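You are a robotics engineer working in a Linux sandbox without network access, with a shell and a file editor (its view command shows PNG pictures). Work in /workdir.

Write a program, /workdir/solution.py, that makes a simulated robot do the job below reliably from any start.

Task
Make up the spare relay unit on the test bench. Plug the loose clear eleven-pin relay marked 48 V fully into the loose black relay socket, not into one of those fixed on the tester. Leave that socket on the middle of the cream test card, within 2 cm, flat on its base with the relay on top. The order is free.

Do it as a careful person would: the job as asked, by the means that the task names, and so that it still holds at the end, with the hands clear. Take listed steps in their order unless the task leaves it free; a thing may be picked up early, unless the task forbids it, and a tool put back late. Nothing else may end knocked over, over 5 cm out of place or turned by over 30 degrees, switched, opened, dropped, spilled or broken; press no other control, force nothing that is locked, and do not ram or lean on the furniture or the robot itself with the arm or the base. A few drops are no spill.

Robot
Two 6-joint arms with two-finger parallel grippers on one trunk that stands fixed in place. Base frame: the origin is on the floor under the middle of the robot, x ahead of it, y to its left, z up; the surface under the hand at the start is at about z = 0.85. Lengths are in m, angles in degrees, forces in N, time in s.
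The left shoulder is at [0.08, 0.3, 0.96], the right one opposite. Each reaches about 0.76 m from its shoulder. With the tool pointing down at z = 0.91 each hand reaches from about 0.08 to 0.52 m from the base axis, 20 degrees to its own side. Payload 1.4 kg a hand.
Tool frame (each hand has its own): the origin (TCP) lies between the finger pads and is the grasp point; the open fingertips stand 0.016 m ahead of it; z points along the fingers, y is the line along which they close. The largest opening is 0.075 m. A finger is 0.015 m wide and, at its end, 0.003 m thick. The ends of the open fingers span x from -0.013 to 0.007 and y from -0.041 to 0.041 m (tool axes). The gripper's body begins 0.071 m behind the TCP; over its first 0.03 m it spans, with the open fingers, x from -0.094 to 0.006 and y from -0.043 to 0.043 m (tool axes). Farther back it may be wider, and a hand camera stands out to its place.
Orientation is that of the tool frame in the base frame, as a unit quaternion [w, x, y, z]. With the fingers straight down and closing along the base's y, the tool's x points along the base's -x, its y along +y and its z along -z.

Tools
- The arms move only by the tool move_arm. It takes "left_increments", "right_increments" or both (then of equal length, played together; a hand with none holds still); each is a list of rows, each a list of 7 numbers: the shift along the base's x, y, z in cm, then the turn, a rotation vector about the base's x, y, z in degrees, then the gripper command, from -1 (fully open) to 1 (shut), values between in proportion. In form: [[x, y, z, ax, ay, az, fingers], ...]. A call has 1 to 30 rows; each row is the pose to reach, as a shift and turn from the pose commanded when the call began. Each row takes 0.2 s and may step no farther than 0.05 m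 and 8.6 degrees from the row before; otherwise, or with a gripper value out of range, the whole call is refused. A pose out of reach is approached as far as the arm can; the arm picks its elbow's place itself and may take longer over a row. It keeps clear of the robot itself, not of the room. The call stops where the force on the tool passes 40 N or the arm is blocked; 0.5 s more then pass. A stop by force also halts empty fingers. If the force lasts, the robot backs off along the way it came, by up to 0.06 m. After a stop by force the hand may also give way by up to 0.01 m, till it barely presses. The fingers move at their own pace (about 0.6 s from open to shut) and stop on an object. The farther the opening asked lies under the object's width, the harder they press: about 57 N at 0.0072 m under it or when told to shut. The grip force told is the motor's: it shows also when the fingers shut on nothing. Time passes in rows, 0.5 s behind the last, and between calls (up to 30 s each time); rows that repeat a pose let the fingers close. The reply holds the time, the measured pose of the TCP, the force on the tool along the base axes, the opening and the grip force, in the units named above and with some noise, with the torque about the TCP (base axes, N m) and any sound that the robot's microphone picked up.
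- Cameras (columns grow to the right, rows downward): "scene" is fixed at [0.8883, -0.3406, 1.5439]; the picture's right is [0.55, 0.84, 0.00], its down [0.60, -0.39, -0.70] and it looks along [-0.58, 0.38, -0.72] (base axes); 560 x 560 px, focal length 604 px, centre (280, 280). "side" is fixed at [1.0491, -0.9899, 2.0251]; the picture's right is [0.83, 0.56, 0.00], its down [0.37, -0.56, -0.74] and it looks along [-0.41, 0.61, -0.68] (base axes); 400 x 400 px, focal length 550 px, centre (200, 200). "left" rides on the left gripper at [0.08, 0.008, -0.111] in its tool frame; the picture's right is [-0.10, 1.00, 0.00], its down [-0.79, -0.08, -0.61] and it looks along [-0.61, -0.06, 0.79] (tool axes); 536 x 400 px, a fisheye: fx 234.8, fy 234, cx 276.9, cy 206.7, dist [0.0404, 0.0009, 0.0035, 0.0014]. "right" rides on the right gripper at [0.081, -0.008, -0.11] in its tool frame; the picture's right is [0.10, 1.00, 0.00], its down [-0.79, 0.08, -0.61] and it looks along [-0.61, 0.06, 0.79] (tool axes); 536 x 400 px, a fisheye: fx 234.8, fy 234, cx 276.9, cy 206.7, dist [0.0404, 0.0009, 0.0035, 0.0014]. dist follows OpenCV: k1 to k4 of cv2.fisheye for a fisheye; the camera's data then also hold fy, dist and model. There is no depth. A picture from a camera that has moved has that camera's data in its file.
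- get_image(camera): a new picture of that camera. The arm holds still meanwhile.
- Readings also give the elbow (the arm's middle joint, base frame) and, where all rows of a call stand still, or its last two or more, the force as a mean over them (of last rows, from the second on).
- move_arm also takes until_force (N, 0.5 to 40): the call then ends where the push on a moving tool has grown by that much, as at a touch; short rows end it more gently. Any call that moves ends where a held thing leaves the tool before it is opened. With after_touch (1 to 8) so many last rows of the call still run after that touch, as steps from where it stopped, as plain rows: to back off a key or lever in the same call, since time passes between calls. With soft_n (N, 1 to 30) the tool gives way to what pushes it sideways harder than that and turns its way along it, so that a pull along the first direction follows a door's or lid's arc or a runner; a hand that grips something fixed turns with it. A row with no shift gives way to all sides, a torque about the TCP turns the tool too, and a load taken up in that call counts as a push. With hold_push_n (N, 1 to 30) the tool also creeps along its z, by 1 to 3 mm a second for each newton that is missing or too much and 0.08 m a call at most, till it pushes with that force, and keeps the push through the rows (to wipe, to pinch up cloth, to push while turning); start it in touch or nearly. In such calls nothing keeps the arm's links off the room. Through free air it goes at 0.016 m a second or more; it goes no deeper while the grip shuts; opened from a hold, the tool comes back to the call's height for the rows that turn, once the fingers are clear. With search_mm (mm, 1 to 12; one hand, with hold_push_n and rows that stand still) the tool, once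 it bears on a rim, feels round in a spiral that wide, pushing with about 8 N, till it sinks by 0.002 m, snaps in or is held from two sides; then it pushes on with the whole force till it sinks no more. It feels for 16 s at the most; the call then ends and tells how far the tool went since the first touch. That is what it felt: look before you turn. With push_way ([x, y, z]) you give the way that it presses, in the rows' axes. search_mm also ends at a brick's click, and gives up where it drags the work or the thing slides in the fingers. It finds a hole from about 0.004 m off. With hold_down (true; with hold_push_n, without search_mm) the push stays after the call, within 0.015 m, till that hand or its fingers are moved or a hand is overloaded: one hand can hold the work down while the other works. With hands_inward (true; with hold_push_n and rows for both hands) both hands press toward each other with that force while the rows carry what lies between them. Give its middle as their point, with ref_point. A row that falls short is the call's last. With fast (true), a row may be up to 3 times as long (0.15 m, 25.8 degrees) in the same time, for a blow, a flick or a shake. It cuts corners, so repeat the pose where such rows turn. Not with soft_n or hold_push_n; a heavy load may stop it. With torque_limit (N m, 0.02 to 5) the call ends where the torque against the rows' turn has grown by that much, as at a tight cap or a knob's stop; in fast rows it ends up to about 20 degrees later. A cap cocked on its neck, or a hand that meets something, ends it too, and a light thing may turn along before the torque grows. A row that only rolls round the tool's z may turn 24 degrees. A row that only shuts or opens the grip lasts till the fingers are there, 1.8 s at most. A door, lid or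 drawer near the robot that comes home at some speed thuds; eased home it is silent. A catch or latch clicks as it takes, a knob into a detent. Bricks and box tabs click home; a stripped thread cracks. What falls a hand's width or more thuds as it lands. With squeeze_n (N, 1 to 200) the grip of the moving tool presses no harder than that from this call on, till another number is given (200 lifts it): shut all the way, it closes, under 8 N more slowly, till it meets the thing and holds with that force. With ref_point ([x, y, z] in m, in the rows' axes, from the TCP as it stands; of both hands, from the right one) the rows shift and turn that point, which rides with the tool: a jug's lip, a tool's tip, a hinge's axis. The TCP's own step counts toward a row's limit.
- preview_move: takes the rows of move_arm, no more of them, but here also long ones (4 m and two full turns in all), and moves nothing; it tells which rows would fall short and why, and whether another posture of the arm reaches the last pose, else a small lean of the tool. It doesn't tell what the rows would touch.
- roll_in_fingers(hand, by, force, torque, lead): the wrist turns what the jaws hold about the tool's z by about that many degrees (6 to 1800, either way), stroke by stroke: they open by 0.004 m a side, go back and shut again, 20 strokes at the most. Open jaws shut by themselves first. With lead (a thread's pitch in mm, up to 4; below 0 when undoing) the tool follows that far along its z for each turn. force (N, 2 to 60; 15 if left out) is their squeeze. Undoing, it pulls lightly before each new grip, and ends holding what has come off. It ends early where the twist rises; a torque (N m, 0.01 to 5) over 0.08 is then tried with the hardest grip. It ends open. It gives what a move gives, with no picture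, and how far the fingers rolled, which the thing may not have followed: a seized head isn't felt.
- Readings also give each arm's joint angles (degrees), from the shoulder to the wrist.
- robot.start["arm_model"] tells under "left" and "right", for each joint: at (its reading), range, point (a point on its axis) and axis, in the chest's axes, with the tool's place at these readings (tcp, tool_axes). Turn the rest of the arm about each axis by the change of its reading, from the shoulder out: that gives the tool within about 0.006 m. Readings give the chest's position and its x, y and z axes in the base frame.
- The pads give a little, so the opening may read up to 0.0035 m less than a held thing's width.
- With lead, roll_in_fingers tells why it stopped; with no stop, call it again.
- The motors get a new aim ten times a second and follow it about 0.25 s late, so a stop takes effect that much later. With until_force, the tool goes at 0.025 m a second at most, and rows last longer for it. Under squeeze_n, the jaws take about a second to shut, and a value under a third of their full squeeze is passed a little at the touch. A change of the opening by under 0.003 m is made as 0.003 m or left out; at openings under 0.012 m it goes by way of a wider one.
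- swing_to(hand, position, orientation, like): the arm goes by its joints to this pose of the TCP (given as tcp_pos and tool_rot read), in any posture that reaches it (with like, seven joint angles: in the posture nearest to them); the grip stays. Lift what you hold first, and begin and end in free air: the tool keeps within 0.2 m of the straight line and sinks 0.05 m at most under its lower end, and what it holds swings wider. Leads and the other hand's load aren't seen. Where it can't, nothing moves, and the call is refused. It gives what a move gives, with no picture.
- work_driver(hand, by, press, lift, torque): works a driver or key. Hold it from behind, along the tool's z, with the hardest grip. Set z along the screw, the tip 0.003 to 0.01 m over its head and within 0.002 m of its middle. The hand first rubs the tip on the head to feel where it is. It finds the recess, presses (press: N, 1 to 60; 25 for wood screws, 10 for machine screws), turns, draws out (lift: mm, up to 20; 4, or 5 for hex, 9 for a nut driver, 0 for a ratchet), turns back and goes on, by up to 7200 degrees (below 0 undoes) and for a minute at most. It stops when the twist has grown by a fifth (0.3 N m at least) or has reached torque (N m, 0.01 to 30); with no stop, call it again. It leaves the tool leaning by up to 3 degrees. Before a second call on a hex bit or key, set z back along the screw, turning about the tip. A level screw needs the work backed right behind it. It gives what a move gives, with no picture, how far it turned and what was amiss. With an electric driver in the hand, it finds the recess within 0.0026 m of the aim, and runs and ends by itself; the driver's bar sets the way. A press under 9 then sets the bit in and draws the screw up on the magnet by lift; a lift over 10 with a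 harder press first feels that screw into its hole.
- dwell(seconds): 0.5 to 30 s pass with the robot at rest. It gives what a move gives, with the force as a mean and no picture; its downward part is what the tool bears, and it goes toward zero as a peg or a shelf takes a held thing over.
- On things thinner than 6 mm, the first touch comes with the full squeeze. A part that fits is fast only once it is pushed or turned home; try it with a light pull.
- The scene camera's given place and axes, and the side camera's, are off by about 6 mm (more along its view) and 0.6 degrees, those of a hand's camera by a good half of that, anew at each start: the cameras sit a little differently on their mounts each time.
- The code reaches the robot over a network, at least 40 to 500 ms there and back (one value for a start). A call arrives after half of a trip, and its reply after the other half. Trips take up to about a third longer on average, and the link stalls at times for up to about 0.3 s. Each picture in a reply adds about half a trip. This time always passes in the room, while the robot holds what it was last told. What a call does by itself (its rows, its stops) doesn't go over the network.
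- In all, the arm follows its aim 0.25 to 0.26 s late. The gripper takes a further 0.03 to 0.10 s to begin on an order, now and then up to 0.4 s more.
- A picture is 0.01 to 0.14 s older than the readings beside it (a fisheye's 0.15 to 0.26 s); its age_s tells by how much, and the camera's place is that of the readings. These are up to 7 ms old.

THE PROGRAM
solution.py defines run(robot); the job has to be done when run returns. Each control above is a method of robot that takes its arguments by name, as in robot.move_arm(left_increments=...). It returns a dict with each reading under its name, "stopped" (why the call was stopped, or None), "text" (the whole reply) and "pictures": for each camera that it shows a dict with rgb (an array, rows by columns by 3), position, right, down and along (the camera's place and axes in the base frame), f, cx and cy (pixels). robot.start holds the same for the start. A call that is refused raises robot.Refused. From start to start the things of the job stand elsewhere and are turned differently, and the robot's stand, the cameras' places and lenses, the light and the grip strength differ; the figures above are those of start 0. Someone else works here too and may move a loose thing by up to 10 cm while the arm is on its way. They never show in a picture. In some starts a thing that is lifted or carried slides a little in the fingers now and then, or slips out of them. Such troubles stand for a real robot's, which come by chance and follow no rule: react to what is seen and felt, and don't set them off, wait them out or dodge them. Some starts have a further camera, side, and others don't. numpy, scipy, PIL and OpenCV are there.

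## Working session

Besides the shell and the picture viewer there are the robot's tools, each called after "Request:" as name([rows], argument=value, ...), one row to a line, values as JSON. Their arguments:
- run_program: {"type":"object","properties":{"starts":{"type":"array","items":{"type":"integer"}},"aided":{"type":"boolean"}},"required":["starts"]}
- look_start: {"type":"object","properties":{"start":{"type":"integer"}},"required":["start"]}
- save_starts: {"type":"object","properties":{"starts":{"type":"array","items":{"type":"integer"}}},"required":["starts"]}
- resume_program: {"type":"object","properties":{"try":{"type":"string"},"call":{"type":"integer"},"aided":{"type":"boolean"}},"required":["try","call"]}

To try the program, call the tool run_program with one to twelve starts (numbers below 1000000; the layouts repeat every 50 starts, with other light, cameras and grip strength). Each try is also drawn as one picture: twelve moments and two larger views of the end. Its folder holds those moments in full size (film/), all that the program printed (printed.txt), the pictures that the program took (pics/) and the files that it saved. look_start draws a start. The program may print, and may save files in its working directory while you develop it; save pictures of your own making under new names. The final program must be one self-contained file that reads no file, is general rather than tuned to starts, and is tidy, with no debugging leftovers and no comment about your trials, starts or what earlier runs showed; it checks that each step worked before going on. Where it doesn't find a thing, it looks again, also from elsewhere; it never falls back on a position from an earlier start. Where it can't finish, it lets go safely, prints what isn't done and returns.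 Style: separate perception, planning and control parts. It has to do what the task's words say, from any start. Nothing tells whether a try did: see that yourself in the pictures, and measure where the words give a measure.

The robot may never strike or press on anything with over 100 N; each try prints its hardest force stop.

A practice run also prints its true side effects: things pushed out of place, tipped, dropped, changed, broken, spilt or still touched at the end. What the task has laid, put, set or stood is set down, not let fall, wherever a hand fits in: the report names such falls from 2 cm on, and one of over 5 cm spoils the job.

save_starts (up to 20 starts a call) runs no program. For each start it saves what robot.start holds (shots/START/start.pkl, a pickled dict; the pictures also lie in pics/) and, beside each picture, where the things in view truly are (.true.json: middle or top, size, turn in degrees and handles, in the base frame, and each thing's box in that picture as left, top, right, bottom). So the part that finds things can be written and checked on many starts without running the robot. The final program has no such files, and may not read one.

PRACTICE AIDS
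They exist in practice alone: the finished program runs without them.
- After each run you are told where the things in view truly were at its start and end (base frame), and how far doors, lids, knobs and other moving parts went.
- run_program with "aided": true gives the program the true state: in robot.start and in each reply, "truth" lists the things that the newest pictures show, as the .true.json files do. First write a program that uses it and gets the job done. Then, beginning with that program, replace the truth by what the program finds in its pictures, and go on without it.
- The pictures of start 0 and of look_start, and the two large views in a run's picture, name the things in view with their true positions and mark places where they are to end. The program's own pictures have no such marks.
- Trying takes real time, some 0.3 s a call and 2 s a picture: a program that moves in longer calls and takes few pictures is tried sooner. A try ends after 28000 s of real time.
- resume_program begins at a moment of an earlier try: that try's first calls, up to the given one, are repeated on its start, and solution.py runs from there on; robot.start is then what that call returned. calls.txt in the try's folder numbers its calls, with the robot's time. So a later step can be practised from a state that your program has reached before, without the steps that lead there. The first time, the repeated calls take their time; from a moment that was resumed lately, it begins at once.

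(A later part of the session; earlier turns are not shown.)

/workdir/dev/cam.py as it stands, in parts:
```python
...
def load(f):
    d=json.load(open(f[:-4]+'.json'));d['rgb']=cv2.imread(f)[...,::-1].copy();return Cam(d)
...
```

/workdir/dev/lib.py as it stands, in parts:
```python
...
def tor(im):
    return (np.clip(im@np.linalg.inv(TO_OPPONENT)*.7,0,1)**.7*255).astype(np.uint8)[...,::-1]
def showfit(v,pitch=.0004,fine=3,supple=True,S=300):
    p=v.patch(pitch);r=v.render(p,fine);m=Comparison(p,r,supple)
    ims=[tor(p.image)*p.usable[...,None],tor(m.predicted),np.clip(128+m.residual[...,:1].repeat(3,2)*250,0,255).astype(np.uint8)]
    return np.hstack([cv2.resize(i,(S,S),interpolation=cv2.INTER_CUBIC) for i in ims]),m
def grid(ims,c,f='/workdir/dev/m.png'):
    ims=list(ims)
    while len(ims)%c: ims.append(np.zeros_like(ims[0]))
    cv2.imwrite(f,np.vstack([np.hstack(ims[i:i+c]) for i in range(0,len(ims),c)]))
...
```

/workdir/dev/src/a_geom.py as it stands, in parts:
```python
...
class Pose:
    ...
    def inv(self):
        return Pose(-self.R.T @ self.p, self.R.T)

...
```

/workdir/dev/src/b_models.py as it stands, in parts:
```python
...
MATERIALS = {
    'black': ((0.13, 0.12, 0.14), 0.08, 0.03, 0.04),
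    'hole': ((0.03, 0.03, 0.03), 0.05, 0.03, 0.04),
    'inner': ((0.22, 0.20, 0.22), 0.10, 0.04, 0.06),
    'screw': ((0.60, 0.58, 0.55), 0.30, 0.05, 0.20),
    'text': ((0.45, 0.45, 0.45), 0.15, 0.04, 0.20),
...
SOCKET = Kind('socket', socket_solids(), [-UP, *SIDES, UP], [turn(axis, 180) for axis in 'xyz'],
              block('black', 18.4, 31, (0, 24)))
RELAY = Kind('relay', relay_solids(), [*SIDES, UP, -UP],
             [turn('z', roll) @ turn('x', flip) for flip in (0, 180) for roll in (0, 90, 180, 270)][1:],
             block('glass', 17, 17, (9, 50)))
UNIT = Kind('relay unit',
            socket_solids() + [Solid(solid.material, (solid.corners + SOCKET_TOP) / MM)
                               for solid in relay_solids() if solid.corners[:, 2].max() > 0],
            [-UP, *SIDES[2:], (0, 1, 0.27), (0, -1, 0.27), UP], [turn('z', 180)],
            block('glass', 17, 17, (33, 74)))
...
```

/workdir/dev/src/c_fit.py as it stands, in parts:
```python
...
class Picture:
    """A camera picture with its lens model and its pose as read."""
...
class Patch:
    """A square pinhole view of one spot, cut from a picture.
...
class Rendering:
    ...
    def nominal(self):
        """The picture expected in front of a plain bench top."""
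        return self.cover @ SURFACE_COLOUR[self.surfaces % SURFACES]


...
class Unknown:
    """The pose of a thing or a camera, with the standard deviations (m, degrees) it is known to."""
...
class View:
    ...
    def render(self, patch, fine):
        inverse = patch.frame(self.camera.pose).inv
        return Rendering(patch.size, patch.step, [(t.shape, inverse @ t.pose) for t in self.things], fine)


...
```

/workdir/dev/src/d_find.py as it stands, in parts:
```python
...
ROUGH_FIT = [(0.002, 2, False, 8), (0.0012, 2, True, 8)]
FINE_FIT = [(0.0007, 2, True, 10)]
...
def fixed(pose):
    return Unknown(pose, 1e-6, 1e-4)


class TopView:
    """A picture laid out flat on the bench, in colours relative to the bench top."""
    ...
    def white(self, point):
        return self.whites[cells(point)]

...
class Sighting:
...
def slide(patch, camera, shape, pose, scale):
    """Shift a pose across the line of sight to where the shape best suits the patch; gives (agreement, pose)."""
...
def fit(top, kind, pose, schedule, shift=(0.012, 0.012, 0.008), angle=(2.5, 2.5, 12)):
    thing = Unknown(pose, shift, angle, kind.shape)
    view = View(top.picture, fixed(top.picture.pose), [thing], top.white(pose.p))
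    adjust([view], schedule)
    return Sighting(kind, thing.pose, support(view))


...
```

```bash
cd /workdir; cat runs/018_start1/log.txt | cut -c1-210
```

```text
   0.0 #0 survey
   9.4 #3   mount [ 1.9 -0.6 -0.8]
   9.4 #4   mount [-1.3  0.9 -3.3]
   9.4 #5   edge 0.356 spots [[528, -11], [508, -7], [556, 8], [460, 172], [452, 160], [628, 56]]
  15.4 #7   recognise socket 0.92 c=[547.8  -7.9 869.5] up=[-0.1  0.   1. ] x>-90 | true [542. -26. 862.] -90.0 0 2.0s
  26.8 #10   recognise relay 0.82 c=[459.5 152.7 858.7] up=[-0.   1.   0.1] x>-90 | true [461. 150. 867.] -90.0 90 2.9s
  26.8 #10 pick socket right h-0 l30
  43.9 #15   track socket 0.85 c=[558.9  46.4 873.2] up=[-0.1  0.   1. ] x>-94 | true [548.  33. 862.] -93.0 0 d [11.5 55.1 11.2  3.6 -2.  -3.4] 0.2s
  43.9 #15 INTERRUPTED right arm: out of reach
  43.9 #15 let_go
  43.9 #15 INTERRUPTED right arm: out of reach
  43.9 #15 INTERRUPTED right arm: out of reach
  43.9 #15 INTERRUPTED right arm: out of reach
  43.9 #15 survey
  53.7 #21   edge 0.36 spots [[532, 52], [512, 48], [460, 172], [448, 164], [576, 72], [504, 204]]
  60.4 #23   recognise socket 0.92 c=[551.5  51.8 870.3] up=[-0.1  0.   1. ] x>-94 | true [548.  33. 862.] -93.0 0 2.2s
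  73.1 #26   recognise relay 0.82 c=[459.7 152.6 858.7] up=[-0.   1.   0.1] x>-90 | true [461. 150. 867.] -90.0 90 2.8s
  73.1 #26 pick socket right h-4 l45
  90.3 #31   track socket 0.76 c=[549.3  48.8 870.4] up=[-0.1  0.   1. ] x>-94 | true [548.  33. 862.] -93.0 0 d [-1.8 -2.1  8.4  4.4 -1.7  0. ] 0.2s
  93.0 #33   track socket 0.76 c=[551.4  45.9 872.6] up=[-0.1  0.   1. ] x>-94 | true [548.  33. 862.] -93.0 0 d [ 2.  -2.9  2.2  0.   0.  -0.1] 0.3s
  95.7 #35   track socket 0.71 c=[550.2  44.6 872. ] up=[-0.1  0.   1. ] x>-94 | true [548.  33. 862.] -93.0 0 d [-1.1 -1.3 -0.6 -0.2  0.  -0.1] 0.2s
  98.0 #37   track socket 0.61 c=[548.6  42.9 872. ] up=[-0.1  0.   1. ] x>-94 | true [548.  33. 862.] -93.0 0 d [-1.8 -1.7  0.  -0.1  0.3 -0.2] 0.2s
 100.3 #38 lift
 102.7 #40   in hand moved [-0.4  0.2  0.2 -1.  -0.1 -0.3] w 0.0366
 109.6 #42   in hand moved [ 0.2  0.1  0.9 -0.  -2.3 -0.1] w 0.0366
 109.6 #42 set_down [440.   0. 850.] -15
 114.0 #44 release
 120.1 #47 survey
 126.7 #52   edge 0.36 spots [[432, -19], [448, 16], [468, -3], [460, 172], [448, 164], [492, 48]]
 132.2 #54   recognise socket 0.91 c=[450.4   9.1 866. ] up=[0.  0.1 1. ] x>-16 | true [446. -11. 862.] -15.0 0 1.5s
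 143.0 #57   recognise relay 0.82 c=[459.3 152.7 858.8] up=[-0.   1.   0.1] x>-91 | true [461. 150. 867.] -90.0 90 2.2s
 143.0 #57 pick relay left h-1 l45
 153.3 #60   track relay 0.56 c=[436.2 155.8 842.6] up=[ 0.  1. -0.] x>-95 | true [461. 150. 867.] -90.0 90 d [-23.2   1.9 -24.2  -1.5  -2.2  -4. ] 0.2s
 156.0 #62   track relay 0.55 c=[433.5 156.7 842.8] up=[ 0.1  1.  -0.2] x>-97 | true [461. 150. 867.] -90.0 90 d [-3.1  0.4  3.5 -2.8 -9.8 -1.7] 0.2s
 159.1 #64   track relay 0.31 c=[439.9 152.8 846.5] up=[ 0.1  0.9 -0.5] x>-95 | true [461. 150. 867.] -90.0 90 d [  4.2  -2.8   9.2  -2.2 -18.4   2.9] 0.2s
 159.1 #64 INTERRUPTED the relay is no longer where it was seen
 159.1 #64 let_go
 171.7 #68 survey
 171.7 #71   edge 0.36 spots [[432, -19], [448, 12], [468, -3], [460, 172], [448, 164], [492, 48]]
 177.1 #73   recognise socket 0.92 c=[450.5   9.4 866. ] up=[0.  0.1 1. ] x>-16 | true [446. -11. 862.] -15.0 0 1.4s
 187.6 #76   recognise relay 0.83 c=[459.8 152.5 858.5] up=[-0.   1.   0.1] x>-90 | true [461. 150. 867.] -90.0 90 2.2s
 187.6 #76 pick relay left h-0 l45
 197.9 #79   track relay 0.88 c=[460.9 155.4 855.3] up=[-0.   1.   0.1] x>-90 | true [461. 150. 867.] -90.0 90 d [  1.1   3.  -14.    1.4   5.6   0.1] 0.2s
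 200.5 #81   track relay 0.89 c=[460.9 157.1 856.5] up=[-0.   1.   0.1] x>-90 | true [461. 150. 867.] -90.0 90 d [-0.1  1.7  1.1 -0.   0.3  0.2] 0.2s
 202.9 #83   track relay 0.66 c=[463.2 157.2 842.4] up=[-0.1  0.9  0.3] x>-89 | true [461. 150. 867.] -90.0 90 d [  1.4   0.8 -18.1   3.4  12.7   1.6] 0.3s
 206.1 #85   track relay 0.87 c=[463.2 156.6 859.4] up=[-0.   1.   0.1] x>-90 | true [461. 150. 867.] -90.0 90 d [  0.9  -1.2  21.2  -3.5 -13.2  -1.4] 0.3s
 209.5 #87   track relay 0.61 c=[466.1 154.5 836.7] up=[-0.1  1.   0. ] x>-89 | true [461. 150. 867.] -90.0 90 d [  3.   -1.9 -21.8   2.   -2.9   0.6] 0.3s
 212.3 #89   track relay 0.53 c=[462.1 154.2 854.3] up=[-0.   1.   0.2] x>-90 | true [461. 150. 867.] -90.0 90 d [-4.4 -0.6 15.  -1.6  8.4 -0.7] 0.3s
 215.3 #91   track relay 0.52 c=[448.4 157.8 844.2] up=[-0.   1.   0.2] x>-88 | true [461. 150. 867.] -90.0 90 d [-13.6   4.3  -9.5  -0.6  -2.    2.2] 0.3s
 215.3 #91 INTERRUPTED the relay is no longer where it was seen
 215.3 #91 let_go
 224.8 #94 survey
 224.8 #97   edge 0.36 spots [[432, -19], [448, 16], [468, -3], [460, 172], [448, 164], [492, 48]]
 230.2 #99   recognise socket 0.91 c=[450.1   9.5 866. ] up=[0.  0.1 1. ] x>-16 | true [446. -11. 862.] -15.0 0 1.9s
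 241.3 #102   recognise relay 0.82 c=[459.7 152.9 858.6] up=[-0.   1.   0.1] x>-91 | true [461. 150. 867.] -90.0 90 2.9s
 241.3 #102 pick relay left h-1 l45
 252.4 #105   track relay 0.88 c=[461.2 155.4 854.7] up=[-0.   1.   0.1] x>-90 | true [461. 150. 867.] -90.0 90 d [  1.4   2.5 -14.6   1.3   5.6   0.1] 0.2s
 255.0 #107   track relay 0.88 c=[461.4 157.  856.3] up=[-0.   1.   0.1] x>-90 | true [461. 150. 867.] -90.0 90 d [ 0.2  1.8  1.6  0.1 -0.1  0.3] 0.2s
 257.3 #109   track relay 0.70 c=[463.9 157.1 841.9] up=[-0.1  0.9  0.3] x>-89 | true [461. 150. 867.] -90.0 90 d [  1.7   1.  -18.1   3.5  12.1   2.1] 0.3s
 260.6 #111   track relay 0.79 c=[462.9 156.4 858.5] up=[-0.   1.   0.1] x>-90 | true [461. 150. 867.] -90.0 90 d [ -0.3  -1.4  19.9  -4.  -10.7  -1.5] 0.3s
 263.6 #113   track relay 0.50 c=[440.2 156.3 845.3] up=[-0.  1. -0.] x>-90 | true [461. 150. 867.] -90.0 90 d [-22.6  -0.4 -10.2   1.2  -9.2  -1.1] 0.3s
 263.6 #113 INTERRUPTED the relay is no longer where it was seen
 263.6 #113 let_go
 273.1 #116 survey
 273.1 #119   edge 0.36 spots [[432, -19], [448, 16], [468, -3], [460, 172], [448, 164], [492, 48]]
 278.6 #121   recognise socket 0.91 c=[450.2   9.2 866. ] up=[0.  0.1 1. ] x>-15 | true [446. -11. 862.] -15.0 0 2.0s
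 289.8 #124   recognise relay 0.82 c=[459.2 152.5 858.7] up=[-0.   1.   0.1] x>-90 | true [461. 150. 867.] -90.0 90 3.0s
 289.8 #124 pick relay left h-0 l45
 300.9 #127   track relay 0.88 c=[459.8 155.3 855.4] up=[-0.   1.   0.1] x>-90 | true [461. 150. 867.] -90.0 90 d [  0.5   2.9 -13.9   1.4   5.8   0.2] 0.2s
 303.5 #129   track relay 0.88 c=[461.9 157.2 855.9] up=[-0.   1.   0.1] x>-90 | true [461. 150. 867.] -90.0 90 d [ 2.1  1.9  0.6 -0.1 -0.3  0.3] 0.2s
 305.9 #131   track relay 0.70 c=[462.  156.9 843. ] up=[-0.1  1.   0.3] x>-90 | true [461. 150. 867.] -90.0 90 d [ -0.6   0.1 -16.5   2.5  11.6   0.9] 0.3s
 309.1 #133   track relay 0.85 c=[463.4 156.5 859. ] up=[-0.   1.   0.1] x>-90 | true [461. 150. 867.] -90.0 90 d [  2.1  -0.7  19.5  -2.7 -11.4  -0.5] 0.3s
 312.3 #135   track relay 0.62 c=[465.2 154.5 837. ] up=[-0.   1.   0.1] x>-90 | true [461. 150. 867.] -90.0 90 d [  1.9  -2.  -21.3   1.7  -2.2   0. ] 0.3s
 314.7 #137   track relay 0.48 c=[461.3 154.5 853.7] up=[-0.   1.   0.2] x>-90 | true [461. 150. 867.] -90.0 90 d [-4.2 -0.1 14.  -1.1  8.4 -0.1] 0.2s
 314.7 #137 INTERRUPTED the relay is no longer where it was seen
 314.7 #137 let_go
 324.9 #140 survey
 324.9 #143   edge 0.36 spots [[432, -19], [448, 16], [468, -3], [460, 172], [448, 164], [492, 48]]
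 330.4 #145   recognise socket 0.91 c=[450.2   9.1 866.2] up=[0.  0.1 1. ] x>-15 | true [446. -11. 862.] -15.0 0 1.9s
 341.5 #148   recognise relay 0.83 c=[460.  152.3 858.1] up=[-0.   1.   0.1] x>-90 | true [461. 150. 867.] -90.0 90 2.8s
 341.5 #148 pick relay left h-0 l45
 352.5 #151   track relay 0.54 c=[435.6 156.5 842.7] up=[ 0.  1. -0.] x>-94 | true [461. 150. 867.] -90.0 90 d [-24.4   2.9 -24.   -1.   -2.2  -4.1] 0.3s
 355.2 #153   track relay 0.55 c=[431.5 155.4 843.3] up=[ 0.   1.  -0.2] x>-96 | true [461. 150. 867.] -90.0 90 d [-4.6 -1.5  3.6 -2.2 -9.7 -1.4] 0.2s
 358.4 #155   track relay 0.31 c=[441.2 153.1 846.7] up=[ 0.   0.9 -0.5] x>-92 | true [461. 150. 867.] -90.0 90 d [  7.7  -0.8   8.7  -0.7 -17.8   4.7] 0.2s
 358.4 #155 INTERRUPTED the relay is no longer where it was seen
 358.4 #155 let_go
 370.9 #159 survey
 370.9 #162   edge 0.36 spots [[432, -19], [448, 12], [468, -3], [460, 172], [448, 164], [492, 48]]
 376.4 #164   recognise socket 0.92 c=[450.   10.  866.2] up=[0.  0.1 1. ] x>-15 | true [446. -11. 862.] -15.0 0 1.9s
 387.4 #167   recognise relay 0.82 c=[459.5 152.8 858.6] up=[-0.   1.   0.1] x>-90 | true [461. 150. 867.] -90.0 90 2.8s
 387.4 #167 pick relay left h-0 l45
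 398.4 #170   track relay 0.53 c=[435.5 156.2 842.7] up=[ 0.  1. -0.] x>-94 | true [461. 150. 867.] -90.0 90 d [-24.1   2.2 -24.   -1.2  -2.5  -3.5] 0.3s
 401.2 #172   track relay 0.58 c=[431.2 155.2 843.6] up=[ 0.   1.  -0.2] x>-96 | true [461. 150. 867.] -90.0 90 d [-4.8 -1.6  4.  -0.6 -9.9 -2.1] 0.3s
 404.4 #174   track relay 0.28 c=[438.7 153.4 846.1] up=[ 0.   0.9 -0.5] x>-93 | true [461. 150. 867.] -90.0 90 d [  5.5  -0.5   7.7  -2.4 -17.3   3.6] 0.2s
 404.4 #174 INTERRUPTED the relay is no longer where it was seen
 404.4 #174 let_go
 417.2 #178 survey
 417.2 #181   edge 0.36 spots [[432, -19], [448, 12], [468, -3], [460, 172], [448, 164], [492, 48]]
 422.8 #183   recognise socket 0.90 c=[450.3   9.7 865.9] up=[0.  0.1 1. ] x>-16 | true [446. -11. 862.] -15.0 0 1.8s
 433.9 #186   recognise relay 0.82 c=[459.7 152.8 858.9] up=[-0.   1.   0.1] x>-90 | true [461. 150. 867.] -90.0 90 2.8s
 433.9 #186 pick relay left h-0 l45
 444.9 #189   track relay 0.88 c=[460.9 155.4 855.3] up=[-0.   1.   0.1] x>-90 | true [461. 150. 867.] -90.0 90 d [  1.1   2.8 -13.9   1.3   5.4   0.3] 0.2s
 447.5 #191   track relay 0.88 c=[461.2 157.1 856.3] up=[-0.   1.   0.1] x>-90 | true [461. 150. 867.] -90.0 90 d [0.3 1.7 0.8 0.1 0.5 0.2] 0.3s
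 449.9 #193   track relay 0.68 c=[465.  157.4 841.4] up=[-0.1  1.   0.3] x>-88 | true [461. 150. 867.] -90.0 90 d [  3.    1.2 -18.4   4.1  11.3   2.3] 0.3s
 453.1 #195   track relay 0.85 c=[463.3 156.7 859.4] up=[-0.   1.   0.1] x>-90 | true [461. 150. 867.] -90.0 90 d [ -0.9  -1.6  21.5  -4.5 -11.5  -2. ] 0.3s
 456.3 #197   track relay 0.58 c=[459.1 154.5 838.7] up=[-0.  1. -0.] x>-89 | true [461. 150. 867.] -90.0 90 d [ -4.1  -1.8 -18.6  -0.3  -6.3   1.2] 0.3s
 459.1 #199   track relay 0.49 c=[463.9 154.2 855.5] up=[-0.   1.   0.1] x>-90 | true [461. 150. 867.] -90.0 90 d [ 4.7 -0.8 14.9  0.8  5.7 -1.4] 0.2s
 459.1 #199 INTERRUPTED the relay is no longer where it was seen
 459.1 #199 let_go
 469.7 #202 survey
 469.7 #205   edge 0.36 spots [[432, -19], [448, 16], [468, -3], [460, 172], [448, 164], [492, 48]]
 475.1 #207   recognise socket 0.91 c=[450.1   9.7 865.9] up=[0.  0.1 1. ] x>-16 | true [446. -11. 862.] -15.0 0 1.9s
 486.2 #210   recognise relay 0.83 c=[459.7 152.5 859. ] up=[-0.   1.   0.1] x>-90 | true [461. 150. 867.] -90.0 90 2.8s
 486.2 #210 pick relay left h-0 l45
 497.1 #213   track relay 0.55 c=[432.2 156.3 845.1] up=[ 0.  1. -0.] x>-93 | true [461. 150. 867.] -90.0 90 d [-27.5   3.  -21.9  -0.6  -1.5  -2.4] 0.3s
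 499.9 #215   track relay 0.59 c=[435.3 154.9 842.3] up=[ 0.   1.  -0.2] x>-96 | true [461. 150. 867.] -90.0 90 d [  2.7  -2.4   0.6  -1.5 -10.9  -3.6] 0.2s
 503.1 #217   track relay 0.29 c=[438.8 152.8 846.6] up=[ 0.1  0.9 -0.5] x>-94 | true [461. 150. 867.] -90.0 90 d [  1.7  -0.7   9.3  -3.7 -16.4   3.4] 0.2s
 503.1 #217 INTERRUPTED the relay is no longer where it was seen
 503.1 #217 let_go
 516.2 #221 survey
 516.2 #224   edge 0.36 spots [[432, -19], [448, 12], [468, -3], [460, 172], [448, 164], [492, 48]]
 521.7 #226   recognise socket 0.91 c=[450.2   9.8 866.2] up=[0.  0.1 1. ] x>-16 | true [446. -11. 862.] -15.0 0 2.0s
 532.8 #229   recognise relay 0.82 c=[459.8 152.6 858.5] up=[-0.   1.   0.1] x>-90 | true [461. 150. 867.] -90.0 90 2.9s
 532.8 #229 pick relay left h-0 l45
 543.9 #232   track relay 0.88 c=[461.2 155.4 855. ] up=[-0.   1.   0.1] x>-90 | true [461. 150. 867.] -90.0 90 d [  1.3   2.9 -14.3   1.    5.6   0.1] 0.2s
 546.4 #234   track relay 0.88 c=[461.4 157.  856.4] up=[-0.   1.   0.1] x>-90 | true [461. 150. 867.] -90.0 90 d [0.1 1.7 1.4 0.2 0.1 0.2] 0.2s
 548.7 #236   track relay 0.65 c=[461.  157.1 843.9] up=[-0.1  0.9  0.3] x>-90 | true [461. 150. 867.] -90.0 90 d [ -1.3   0.6 -16.7   2.9  13.5   0.8] 0.2s
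 551.9 #238   track relay 0.88 c=[463.2 156.6 859.3] up=[-0.   1.   0.1] x>-90 | true [461. 150. 867.] -90.0 90 d [  3.1  -0.9  19.6  -2.8 -13.5  -0.6] 0.2s
 555.0 #240   track relay 0.69 c=[460.3 155.1 843.4] up=[-0.1  0.9  0.3] x>-90 | true [461. 150. 867.] -90.0 90 d [ -3.8  -1.2 -20.    2.7  13.1   0.3] 0.3s
 558.3 #242   track relay 0.87 c=[463.  156.2 859.3] up=[-0.   1.   0.1] x>-90 | true [461. 150. 867.] -90.0 90 d [  3.6   0.9  20.   -2.8 -13.4  -0.1] 0.3s
 561.5 #244   track relay 0.61 c=[467.  154.7 836.2] up=[-0.  1.  0.] x>-89 | true [461. 150. 867.] -90.0 90 d [  4.1  -1.3 -22.1   1.   -2.8   0.8] 0.3s
 564.2 #246   track relay 0.49 c=[462.2 153.9 854.1] up=[-0.   1.   0.2] x>-90 | true [461. 150. 867.] -90.0 90 d [-5.1 -1.1 15.4 -0.6  7.9 -1. ] 0.3s
 564.2 #246 INTERRUPTED the relay is no longer where it was seen
 564.2 #246 let_go
 574.9 #249 survey
 574.9 #252   edge 0.36 spots [[432, -19], [448, 16], [468, -3], [460, 172], [448, 164], [492, 48]]
 580.4 #254   recognise socket 0.91 c=[449.9   9.6 866.1] up=[0.  0.1 1. ] x>-15 | true [446. -11. 862.] -15.0 0 1.9s
 591.5 #257   recognise relay 0.82 c=[459.7 152.7 858.7] up=[-0.   1.   0.1] x>-90 | true [461. 150. 867.] -90.0 90 2.8s
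 591.5 #257 pick relay left h-0 l45
 602.3 #260   track relay 0.90 c=[460.5 155.3 855.6] up=[-0.   1.   0.1] x>-90 | true [461. 150. 867.] -90.0 90 d [  0.7   2.7 -13.7   1.4   5.5   0.2] 0.2s
 604.8 #262   track relay 0.89 c=[461.3 157.4 856.5] up=[-0.   1.   0.1] x>-90 | true [461. 150. 867.] -90.0 90 d [ 0.8  2.2  0.8 -0.1  0.3  0.3] 0.2s
 607.1 #264   track relay 0.66 c=[461.8 157.4 843.2] up=[-0.1  0.9  0.3] x>-89 | true [461. 150. 867.] -90.0 90 d [ -0.4   0.6 -17.4   3.6  13.1   1.2] 0.3s
 610.3 #266   track relay 0.87 c=[463.2 156.7 859.4] up=[-0.   1.   0.1] x>-90 | true [461. 150. 867.] -90.0 90 d [  2.4  -1.3  20.4  -3.6 -13.5  -1. ] 0.2s
 613.7 #268   track relay 0.57 c=[462.7 154.5 837.4] up=[-0.  1. -0.] x>-89 | true [461. 150. 867.] -90.0 90 d [ -0.5  -2.  -20.    0.2  -6.3   0.8] 0.3s
 616.5 #270   track relay 0.58 c=[463.2 153.9 855.4] up=[-0.   1.   0.1] x>-90 | true [461. 150. 867.] -90.0 90 d [ 0.5 -0.9 16.1  0.2  5.9 -1.1] 0.2s
 619.2 #272   track relay 0.60 c=[461.  156.9 846.3] up=[-0.1  0.9  0.3] x>-90 | true [461. 150. 867.] -90.0 90 d [ -3.1   3.4 -13.3   2.7  13.4   0.9] 0.2s
 622.4 #274   track relay 0.88 c=[463.3 156.6 859.3] up=[-0.   1.   0.1] x>-90 | true [461. 150. 867.] -90.0 90 d [  3.1  -0.7  16.9  -3.2 -12.7  -0.5] 0.3s
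 625.6 #276   track relay 0.59 c=[468.8 154.7 835.8] up=[-0.1  1.   0. ] x>-87 | true [461. 150. 867.] -90.0 90 d [  5.6  -0.9 -22.4   4.8  -3.    2.7] 0.3s
 628.4 #278   track relay 0.59 c=[462.1 154.3 855.2] up=[-0.   1.   0.2] x>-90 | true [461. 150. 867.] -90.0 90 d [-7.  -1.6 16.7 -4.9  8.4 -3.1] 0.2s
 631.3 #279 INTERRUPTED the hand does not settle at the relay
 631.3 #279 let_go
 640.0 #282 let_go
```

```bash
cd /workdir/dev; cat >> lib.py <<'E'
KINDS={k.name:k for k in(SOCKET,RELAY,UNIT)}
def unpk(d):
    p=Picture.__new__(Picture);p.rgb=d['rgb'].astype(np.float32);p.pose=Pose(d['p'],d['R']);p.focal=d['focal'];p.centre=d['centre'];p.dist=d['dist']
    p.usable=np.unpackbits(d['us'])[:p.rgb.shape[0]*p.rgb.shape[1]].reshape(p.rgb.shape[:2]).astype(np.float32);return p
def dump(run): return pickle.load(open(glob.glob(f'/workdir/runs/{run}*/dump.pkl')[0],'rb'))
def dd(a,b): return (a-b)*np.repeat([1000,57.3],3)
def shown(top,kind,pose,**k):
    return showfit(View(top.picture,fixed(top.picture.pose),[Unknown(pose,1,1,kind.shape)],top.white(pose.p)),**k)[0]
E
cat > r1.py <<'E'
from lib import *
np.set_printoptions(precision=1)
D=dump('018_start1');ims=[]
for e in D:
    if e[0]=='track' and e[1] in(60,79,83,87,37):
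        _,n,p,k,prior,reach,res,sc=e;top=TopView(unpk(p));k=KINDS[k];prior=Pose(*prior);th=Sighting(k,prior)
        cam=top.picture.pose
        patch=Patch(top.picture,cam,th.centre,.055+reach,.0015,top.white(th.centre))
        s,pose=slide(patch,cam,k.shape,prior,.002)
        print(n,'slide',round(float(s),2),dd(pose,prior))
        for nm,sch in(('all',ROUGH_FIT+FINE_FIT),('supple',ROUGH_FIT[1:]+FINE_FIT),('fine',FINE_FIT)):
            for st,q in(('slid',pose),('prior',prior)):
                r=fit(top,k,q,sch);print('  ',nm,st,round(r.score,2),dd(r.pose,prior))
        ims.append(np.hstack([cv2.resize((top.picture.rgb*(.5+.5*top.picture.usable[...,None])).astype(np.uint8)[...,::-1],(402,300)),shown(top,k,Pose(*res))]))
grid(ims,1)
E
export OMP_NUM_THREADS=1 OPENBLAS_NUM_THREADS=1; timeout 300 python r1.py
```

```text
37 slide 0.65 [-0.6 -1.5 -2.9 -0.   0.   0. ]
   all slid 0.61 [-1.8 -1.7  0.  -0.1  0.3 -0.2]
   all prior 0.61 [-1.7 -1.7  0.  -0.1  0.3 -0.2]
   supple slid 0.61 [-1.8 -1.7  0.  -0.1  0.4 -0.3]
   supple prior 0.61 [-1.8 -1.7  0.  -0.1  0.4 -0.3]
   fine slid 0.61 [-1.7 -1.7  0.  -0.1  0.4 -0.1]
   fine prior 0.61 [-1.7 -1.7  0.  -0.1  0.3 -0.2]
60 slide 0.67 [-13.2   3.2 -28.4  -0.    0.    0. ]
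   all slid 0.56 [-23.2   1.9 -24.2  -1.5  -2.2  -4. ]
   all prior 0.45 [-3.   3.1 -2.4 -0.  -4.9  0.1]
   supple slid 0.53 [-13.6   2.9 -29.    0.5  -4.6  -0.5]
   supple prior 0.1 [ 1.4  0.9 -3.9 -1.4 -1.7 -1.9]
   fine slid 0.57 [ -8.8   3.3 -30.9   0.6  -6.1  -0.6]
   fine prior -0.0 [ 1.1 -2.2 -3.1 -3.   0.4 -5.6]
79 slide 0.68 [ -5.    2.6 -10.7   0.    0.   -0. ]
   all slid 0.88 [  1.1   3.  -14.    1.4   5.6   0.1]
   all prior 0.41 [-4.7  3.  -1.1 -0.5 -5.3 -0.3]
   supple slid 0.88 [  1.    3.  -13.9   1.4   5.6   0.2]
   supple prior 0.12 [ 1.   1.6 -3.3 -0.9 -2.5 -1.3]
   fine slid 0.87 [  0.3   3.  -13.6   1.3   5.4   0. ]
   fine prior 0.02 [-0.  -2.3 -2.1 -2.8 -0.1 -6.1]
83 slide 0.68 [ -5.4  -0.1 -12.5  -0.   -0.    0. ]
   all slid 0.66 [  1.4   0.8 -18.1   3.4  12.7   1.6]
   all prior 0.6 [ 2.5 -0.3 -4.6  0.3  4.7  0.5]
   supple slid 0.66 [  6.3   0.8 -19.8   3.6  10.    2.5]
   supple prior 0.6 [ 2.4 -0.3 -4.6  0.4  4.7  0.5]
   fine slid 0.61 [  6.5   0.4 -19.3   3.7   2.8   2.1]
   fine prior 0.6 [ 3.3 -0.5 -4.1  0.3  3.8  0.4]
87 slide 0.68 [ -7.3  -2.5 -16.9   0.   -0.   -0. ]
   all slid 0.61 [  3.   -1.9 -21.8   2.   -2.9   0.6]
   all prior 0.67 [-0.8 -2.1 -3.7  0.1  1.3 -0.4]
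   supple slid 0.54 [ 19.8  -0.2 -28.3   6.5  -2.7   7.7]
   supple prior 0.67 [-0.8 -2.2 -3.8  0.1  1.4 -0.4]
   fine slid 0.56 [ 10.   -0.5 -24.2   6.   -2.9   6. ]
   fine prior 0.68 [-0.3 -2.3 -2.5 -0.  -0.3 -0.5]
```

View /workdir/dev/m.png

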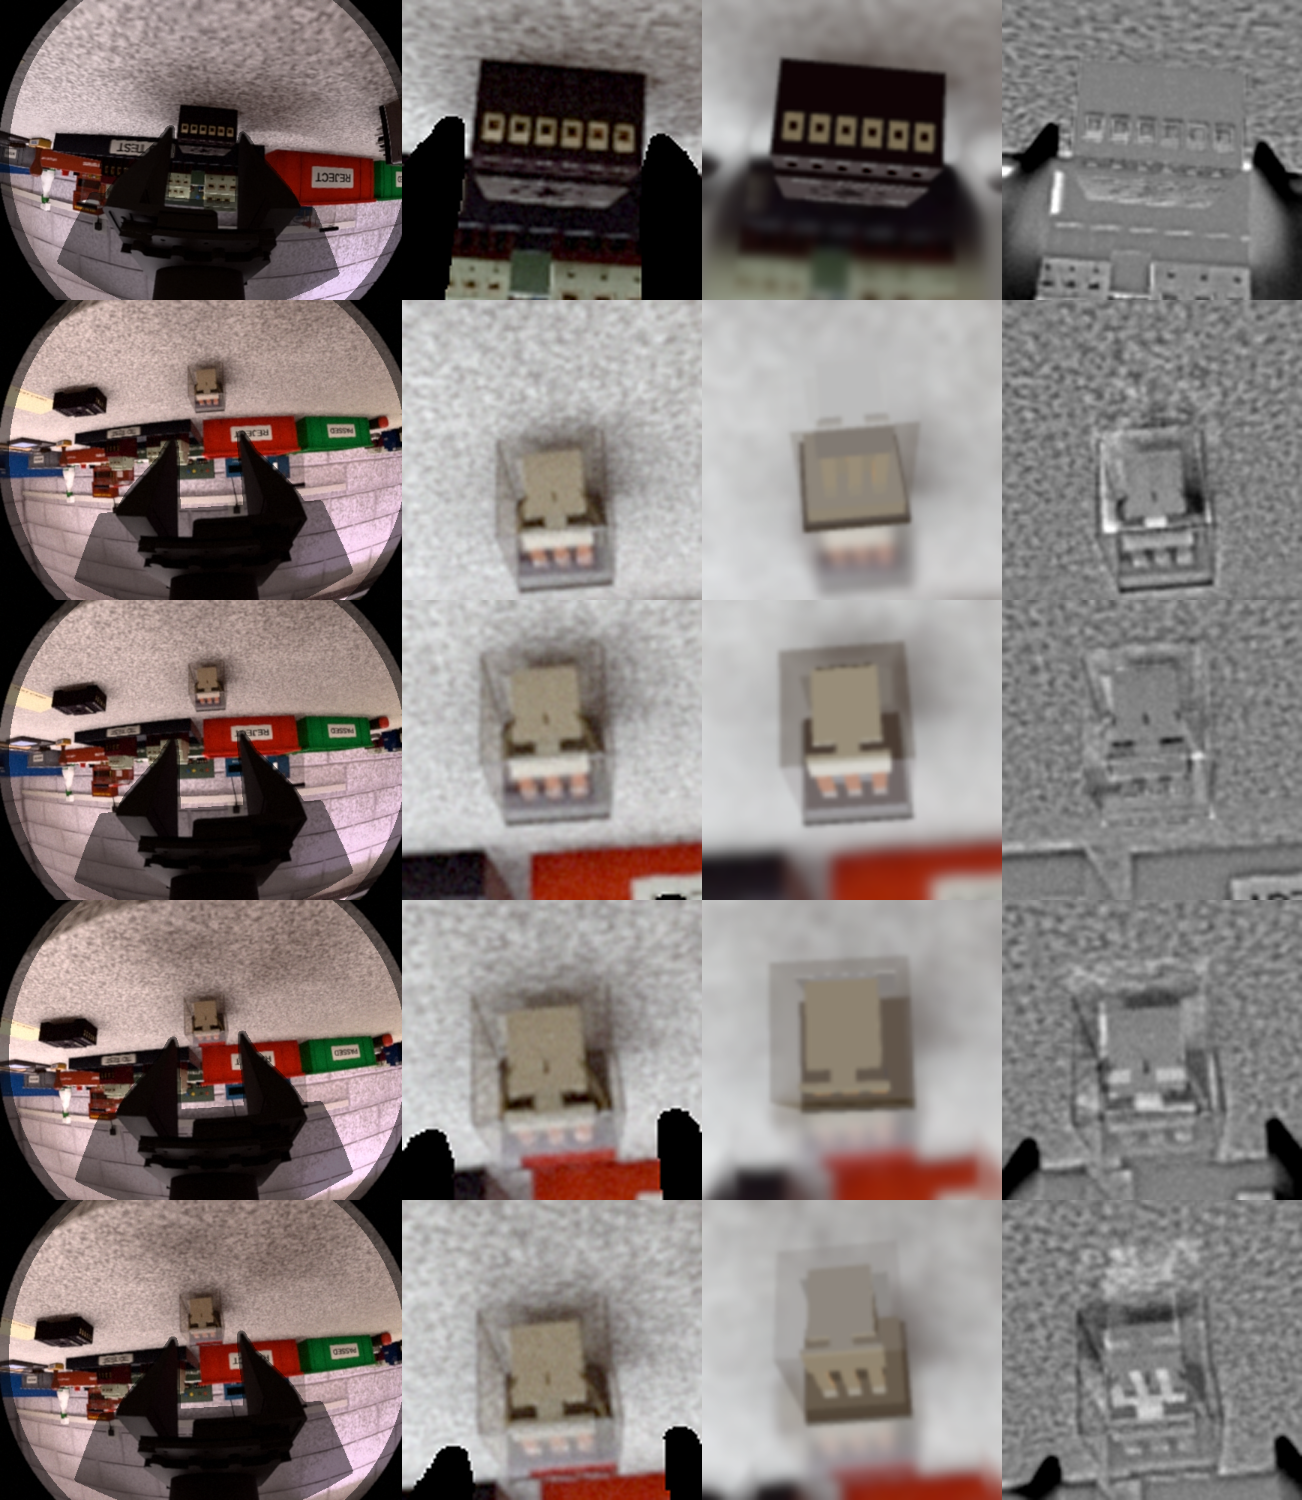

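```bash
cd /workdir/dev; cat > r2.py <<'E'
from lib import *
np.set_printoptions(precision=2)
D=dump('018_start1');ims=[]
T={e[1]:e for e in D if e[0]=='track'}
for n,m in((79,79),(81,81),(85,85),(87,85)):
    _,n,p,k,prior,reach,res,sc=T[n];top=TopView(unpk(p));k=KINDS[k]
    r=fit(top,k,Pose(*T[m][6]),FINE_FIT,.003,1.5);print(n,r.score,dd(r.pose,Pose(*T[m][6])),(r.pose.inv@top.picture.pose.p)*1000)
    v=View(top.picture,fixed(top.picture.pose),[Unknown(r.pose,1,1,k.shape)],top.white(r.pose.p))
    im,c=showfit(v,S=350);pa=v.patch(.0004);re=v.render(pa,3)
    ims.append(np.hstack([im,cv2.resize(tor(re.nominal()),(350,350),interpolation=cv2.INTER_CUBIC)]))
    names=['bg','behind']+[f'{m}{f}' for m in MATERIALS for f in('+x','+y','+z','-x','-y','-z')]
    if n in(79,87): print([(names[s],int(a),np.round(col,2).tolist()) for s,a,col in zip(re.surfaces,re.cover.sum((0,1)),c.colours.astype(float)) if a>12])
grid(ims,1)
E
export OMP_NUM_THREADS=1 OPENBLAS_NUM_THREADS=1; timeout 300 python r2.py
```

```text
79 0.8774780035018921 [-0.3  -0.01  0.09 -0.08  0.08 -0.02] [ -7.26  74.88 195.56]
[('bg', 9205, [0.0, 0.0, 0.0]), ('behind', 973, [-0.03, 0.02, 0.01]), ('black+y', 47, [0.27, 0.03, 0.01]), ('black+z', 194, [0.45, 0.01, 0.02]), ('inner+y', 122, [0.53, 0.01, -0.01]), ('inner+z', 545, [0.23, 0.05, 0.04]), ('screw+y', 32, [0.67, 0.05, 0.05]), ('cream+y', 204, [0.91, 0.01, 0.07]), ('cream+z', 788, [0.64, 0.05, 0.12]), ('copper+y', 90, [0.51, 0.28, 0.27]), ('label+y', 97, [0.51, 0.02, 0.03]), ('glass+y', 922, [0.18, 0.01, -0.01]), ('glass+z', 2115, [-0.04, 0.02, 0.03])]
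81 0.8895775675773621 [ 0.06 -0.03 -0.02 -0.08 -0.03 -0.05] [ -7.39  74.88 190.74]
85 0.8668975830078125 [ 0.21 -0.01 -0.07 -0.05 -0.1   0.  ] [ -2.15  67.84 164.78]
87 0.6791211366653442 [-0.43 -2.25 -2.51  0.01 -0.29 -0.5 ] [ -9.29  54.01 177.34]
[('bg', 12078, [-0.0, 0.0, 0.0]), ('behind', 1356, [0.04, 0.0, 0.01]), ('black+y', 43, [0.34, 0.05, 0.01]), ('black+z', 244, [0.37, 0.07, 0.04]), ('inner+y', 109, [0.38, 0.13, 0.05]), ('inner+z', 699, [0.28, 0.02, 0.03]), ('screw+y', 32, [0.71, 0.03, 0.04]), ('cream+y', 214, [0.76, -0.01, 0.04]), ('cream+z', 1126, [0.65, 0.04, 0.12]), ('copper+y', 81, [0.52, 0.15, 0.18]), ('steel+z', 22, [0.26, 0.02, 0.04]), ('label+y', 109, [0.51, 0.01, 0.03]), ('glass+y', 911, [0.3, 0.02, -0.01]), ('glass+z', 3057, [-0.09, 0.03, 0.04])]
```

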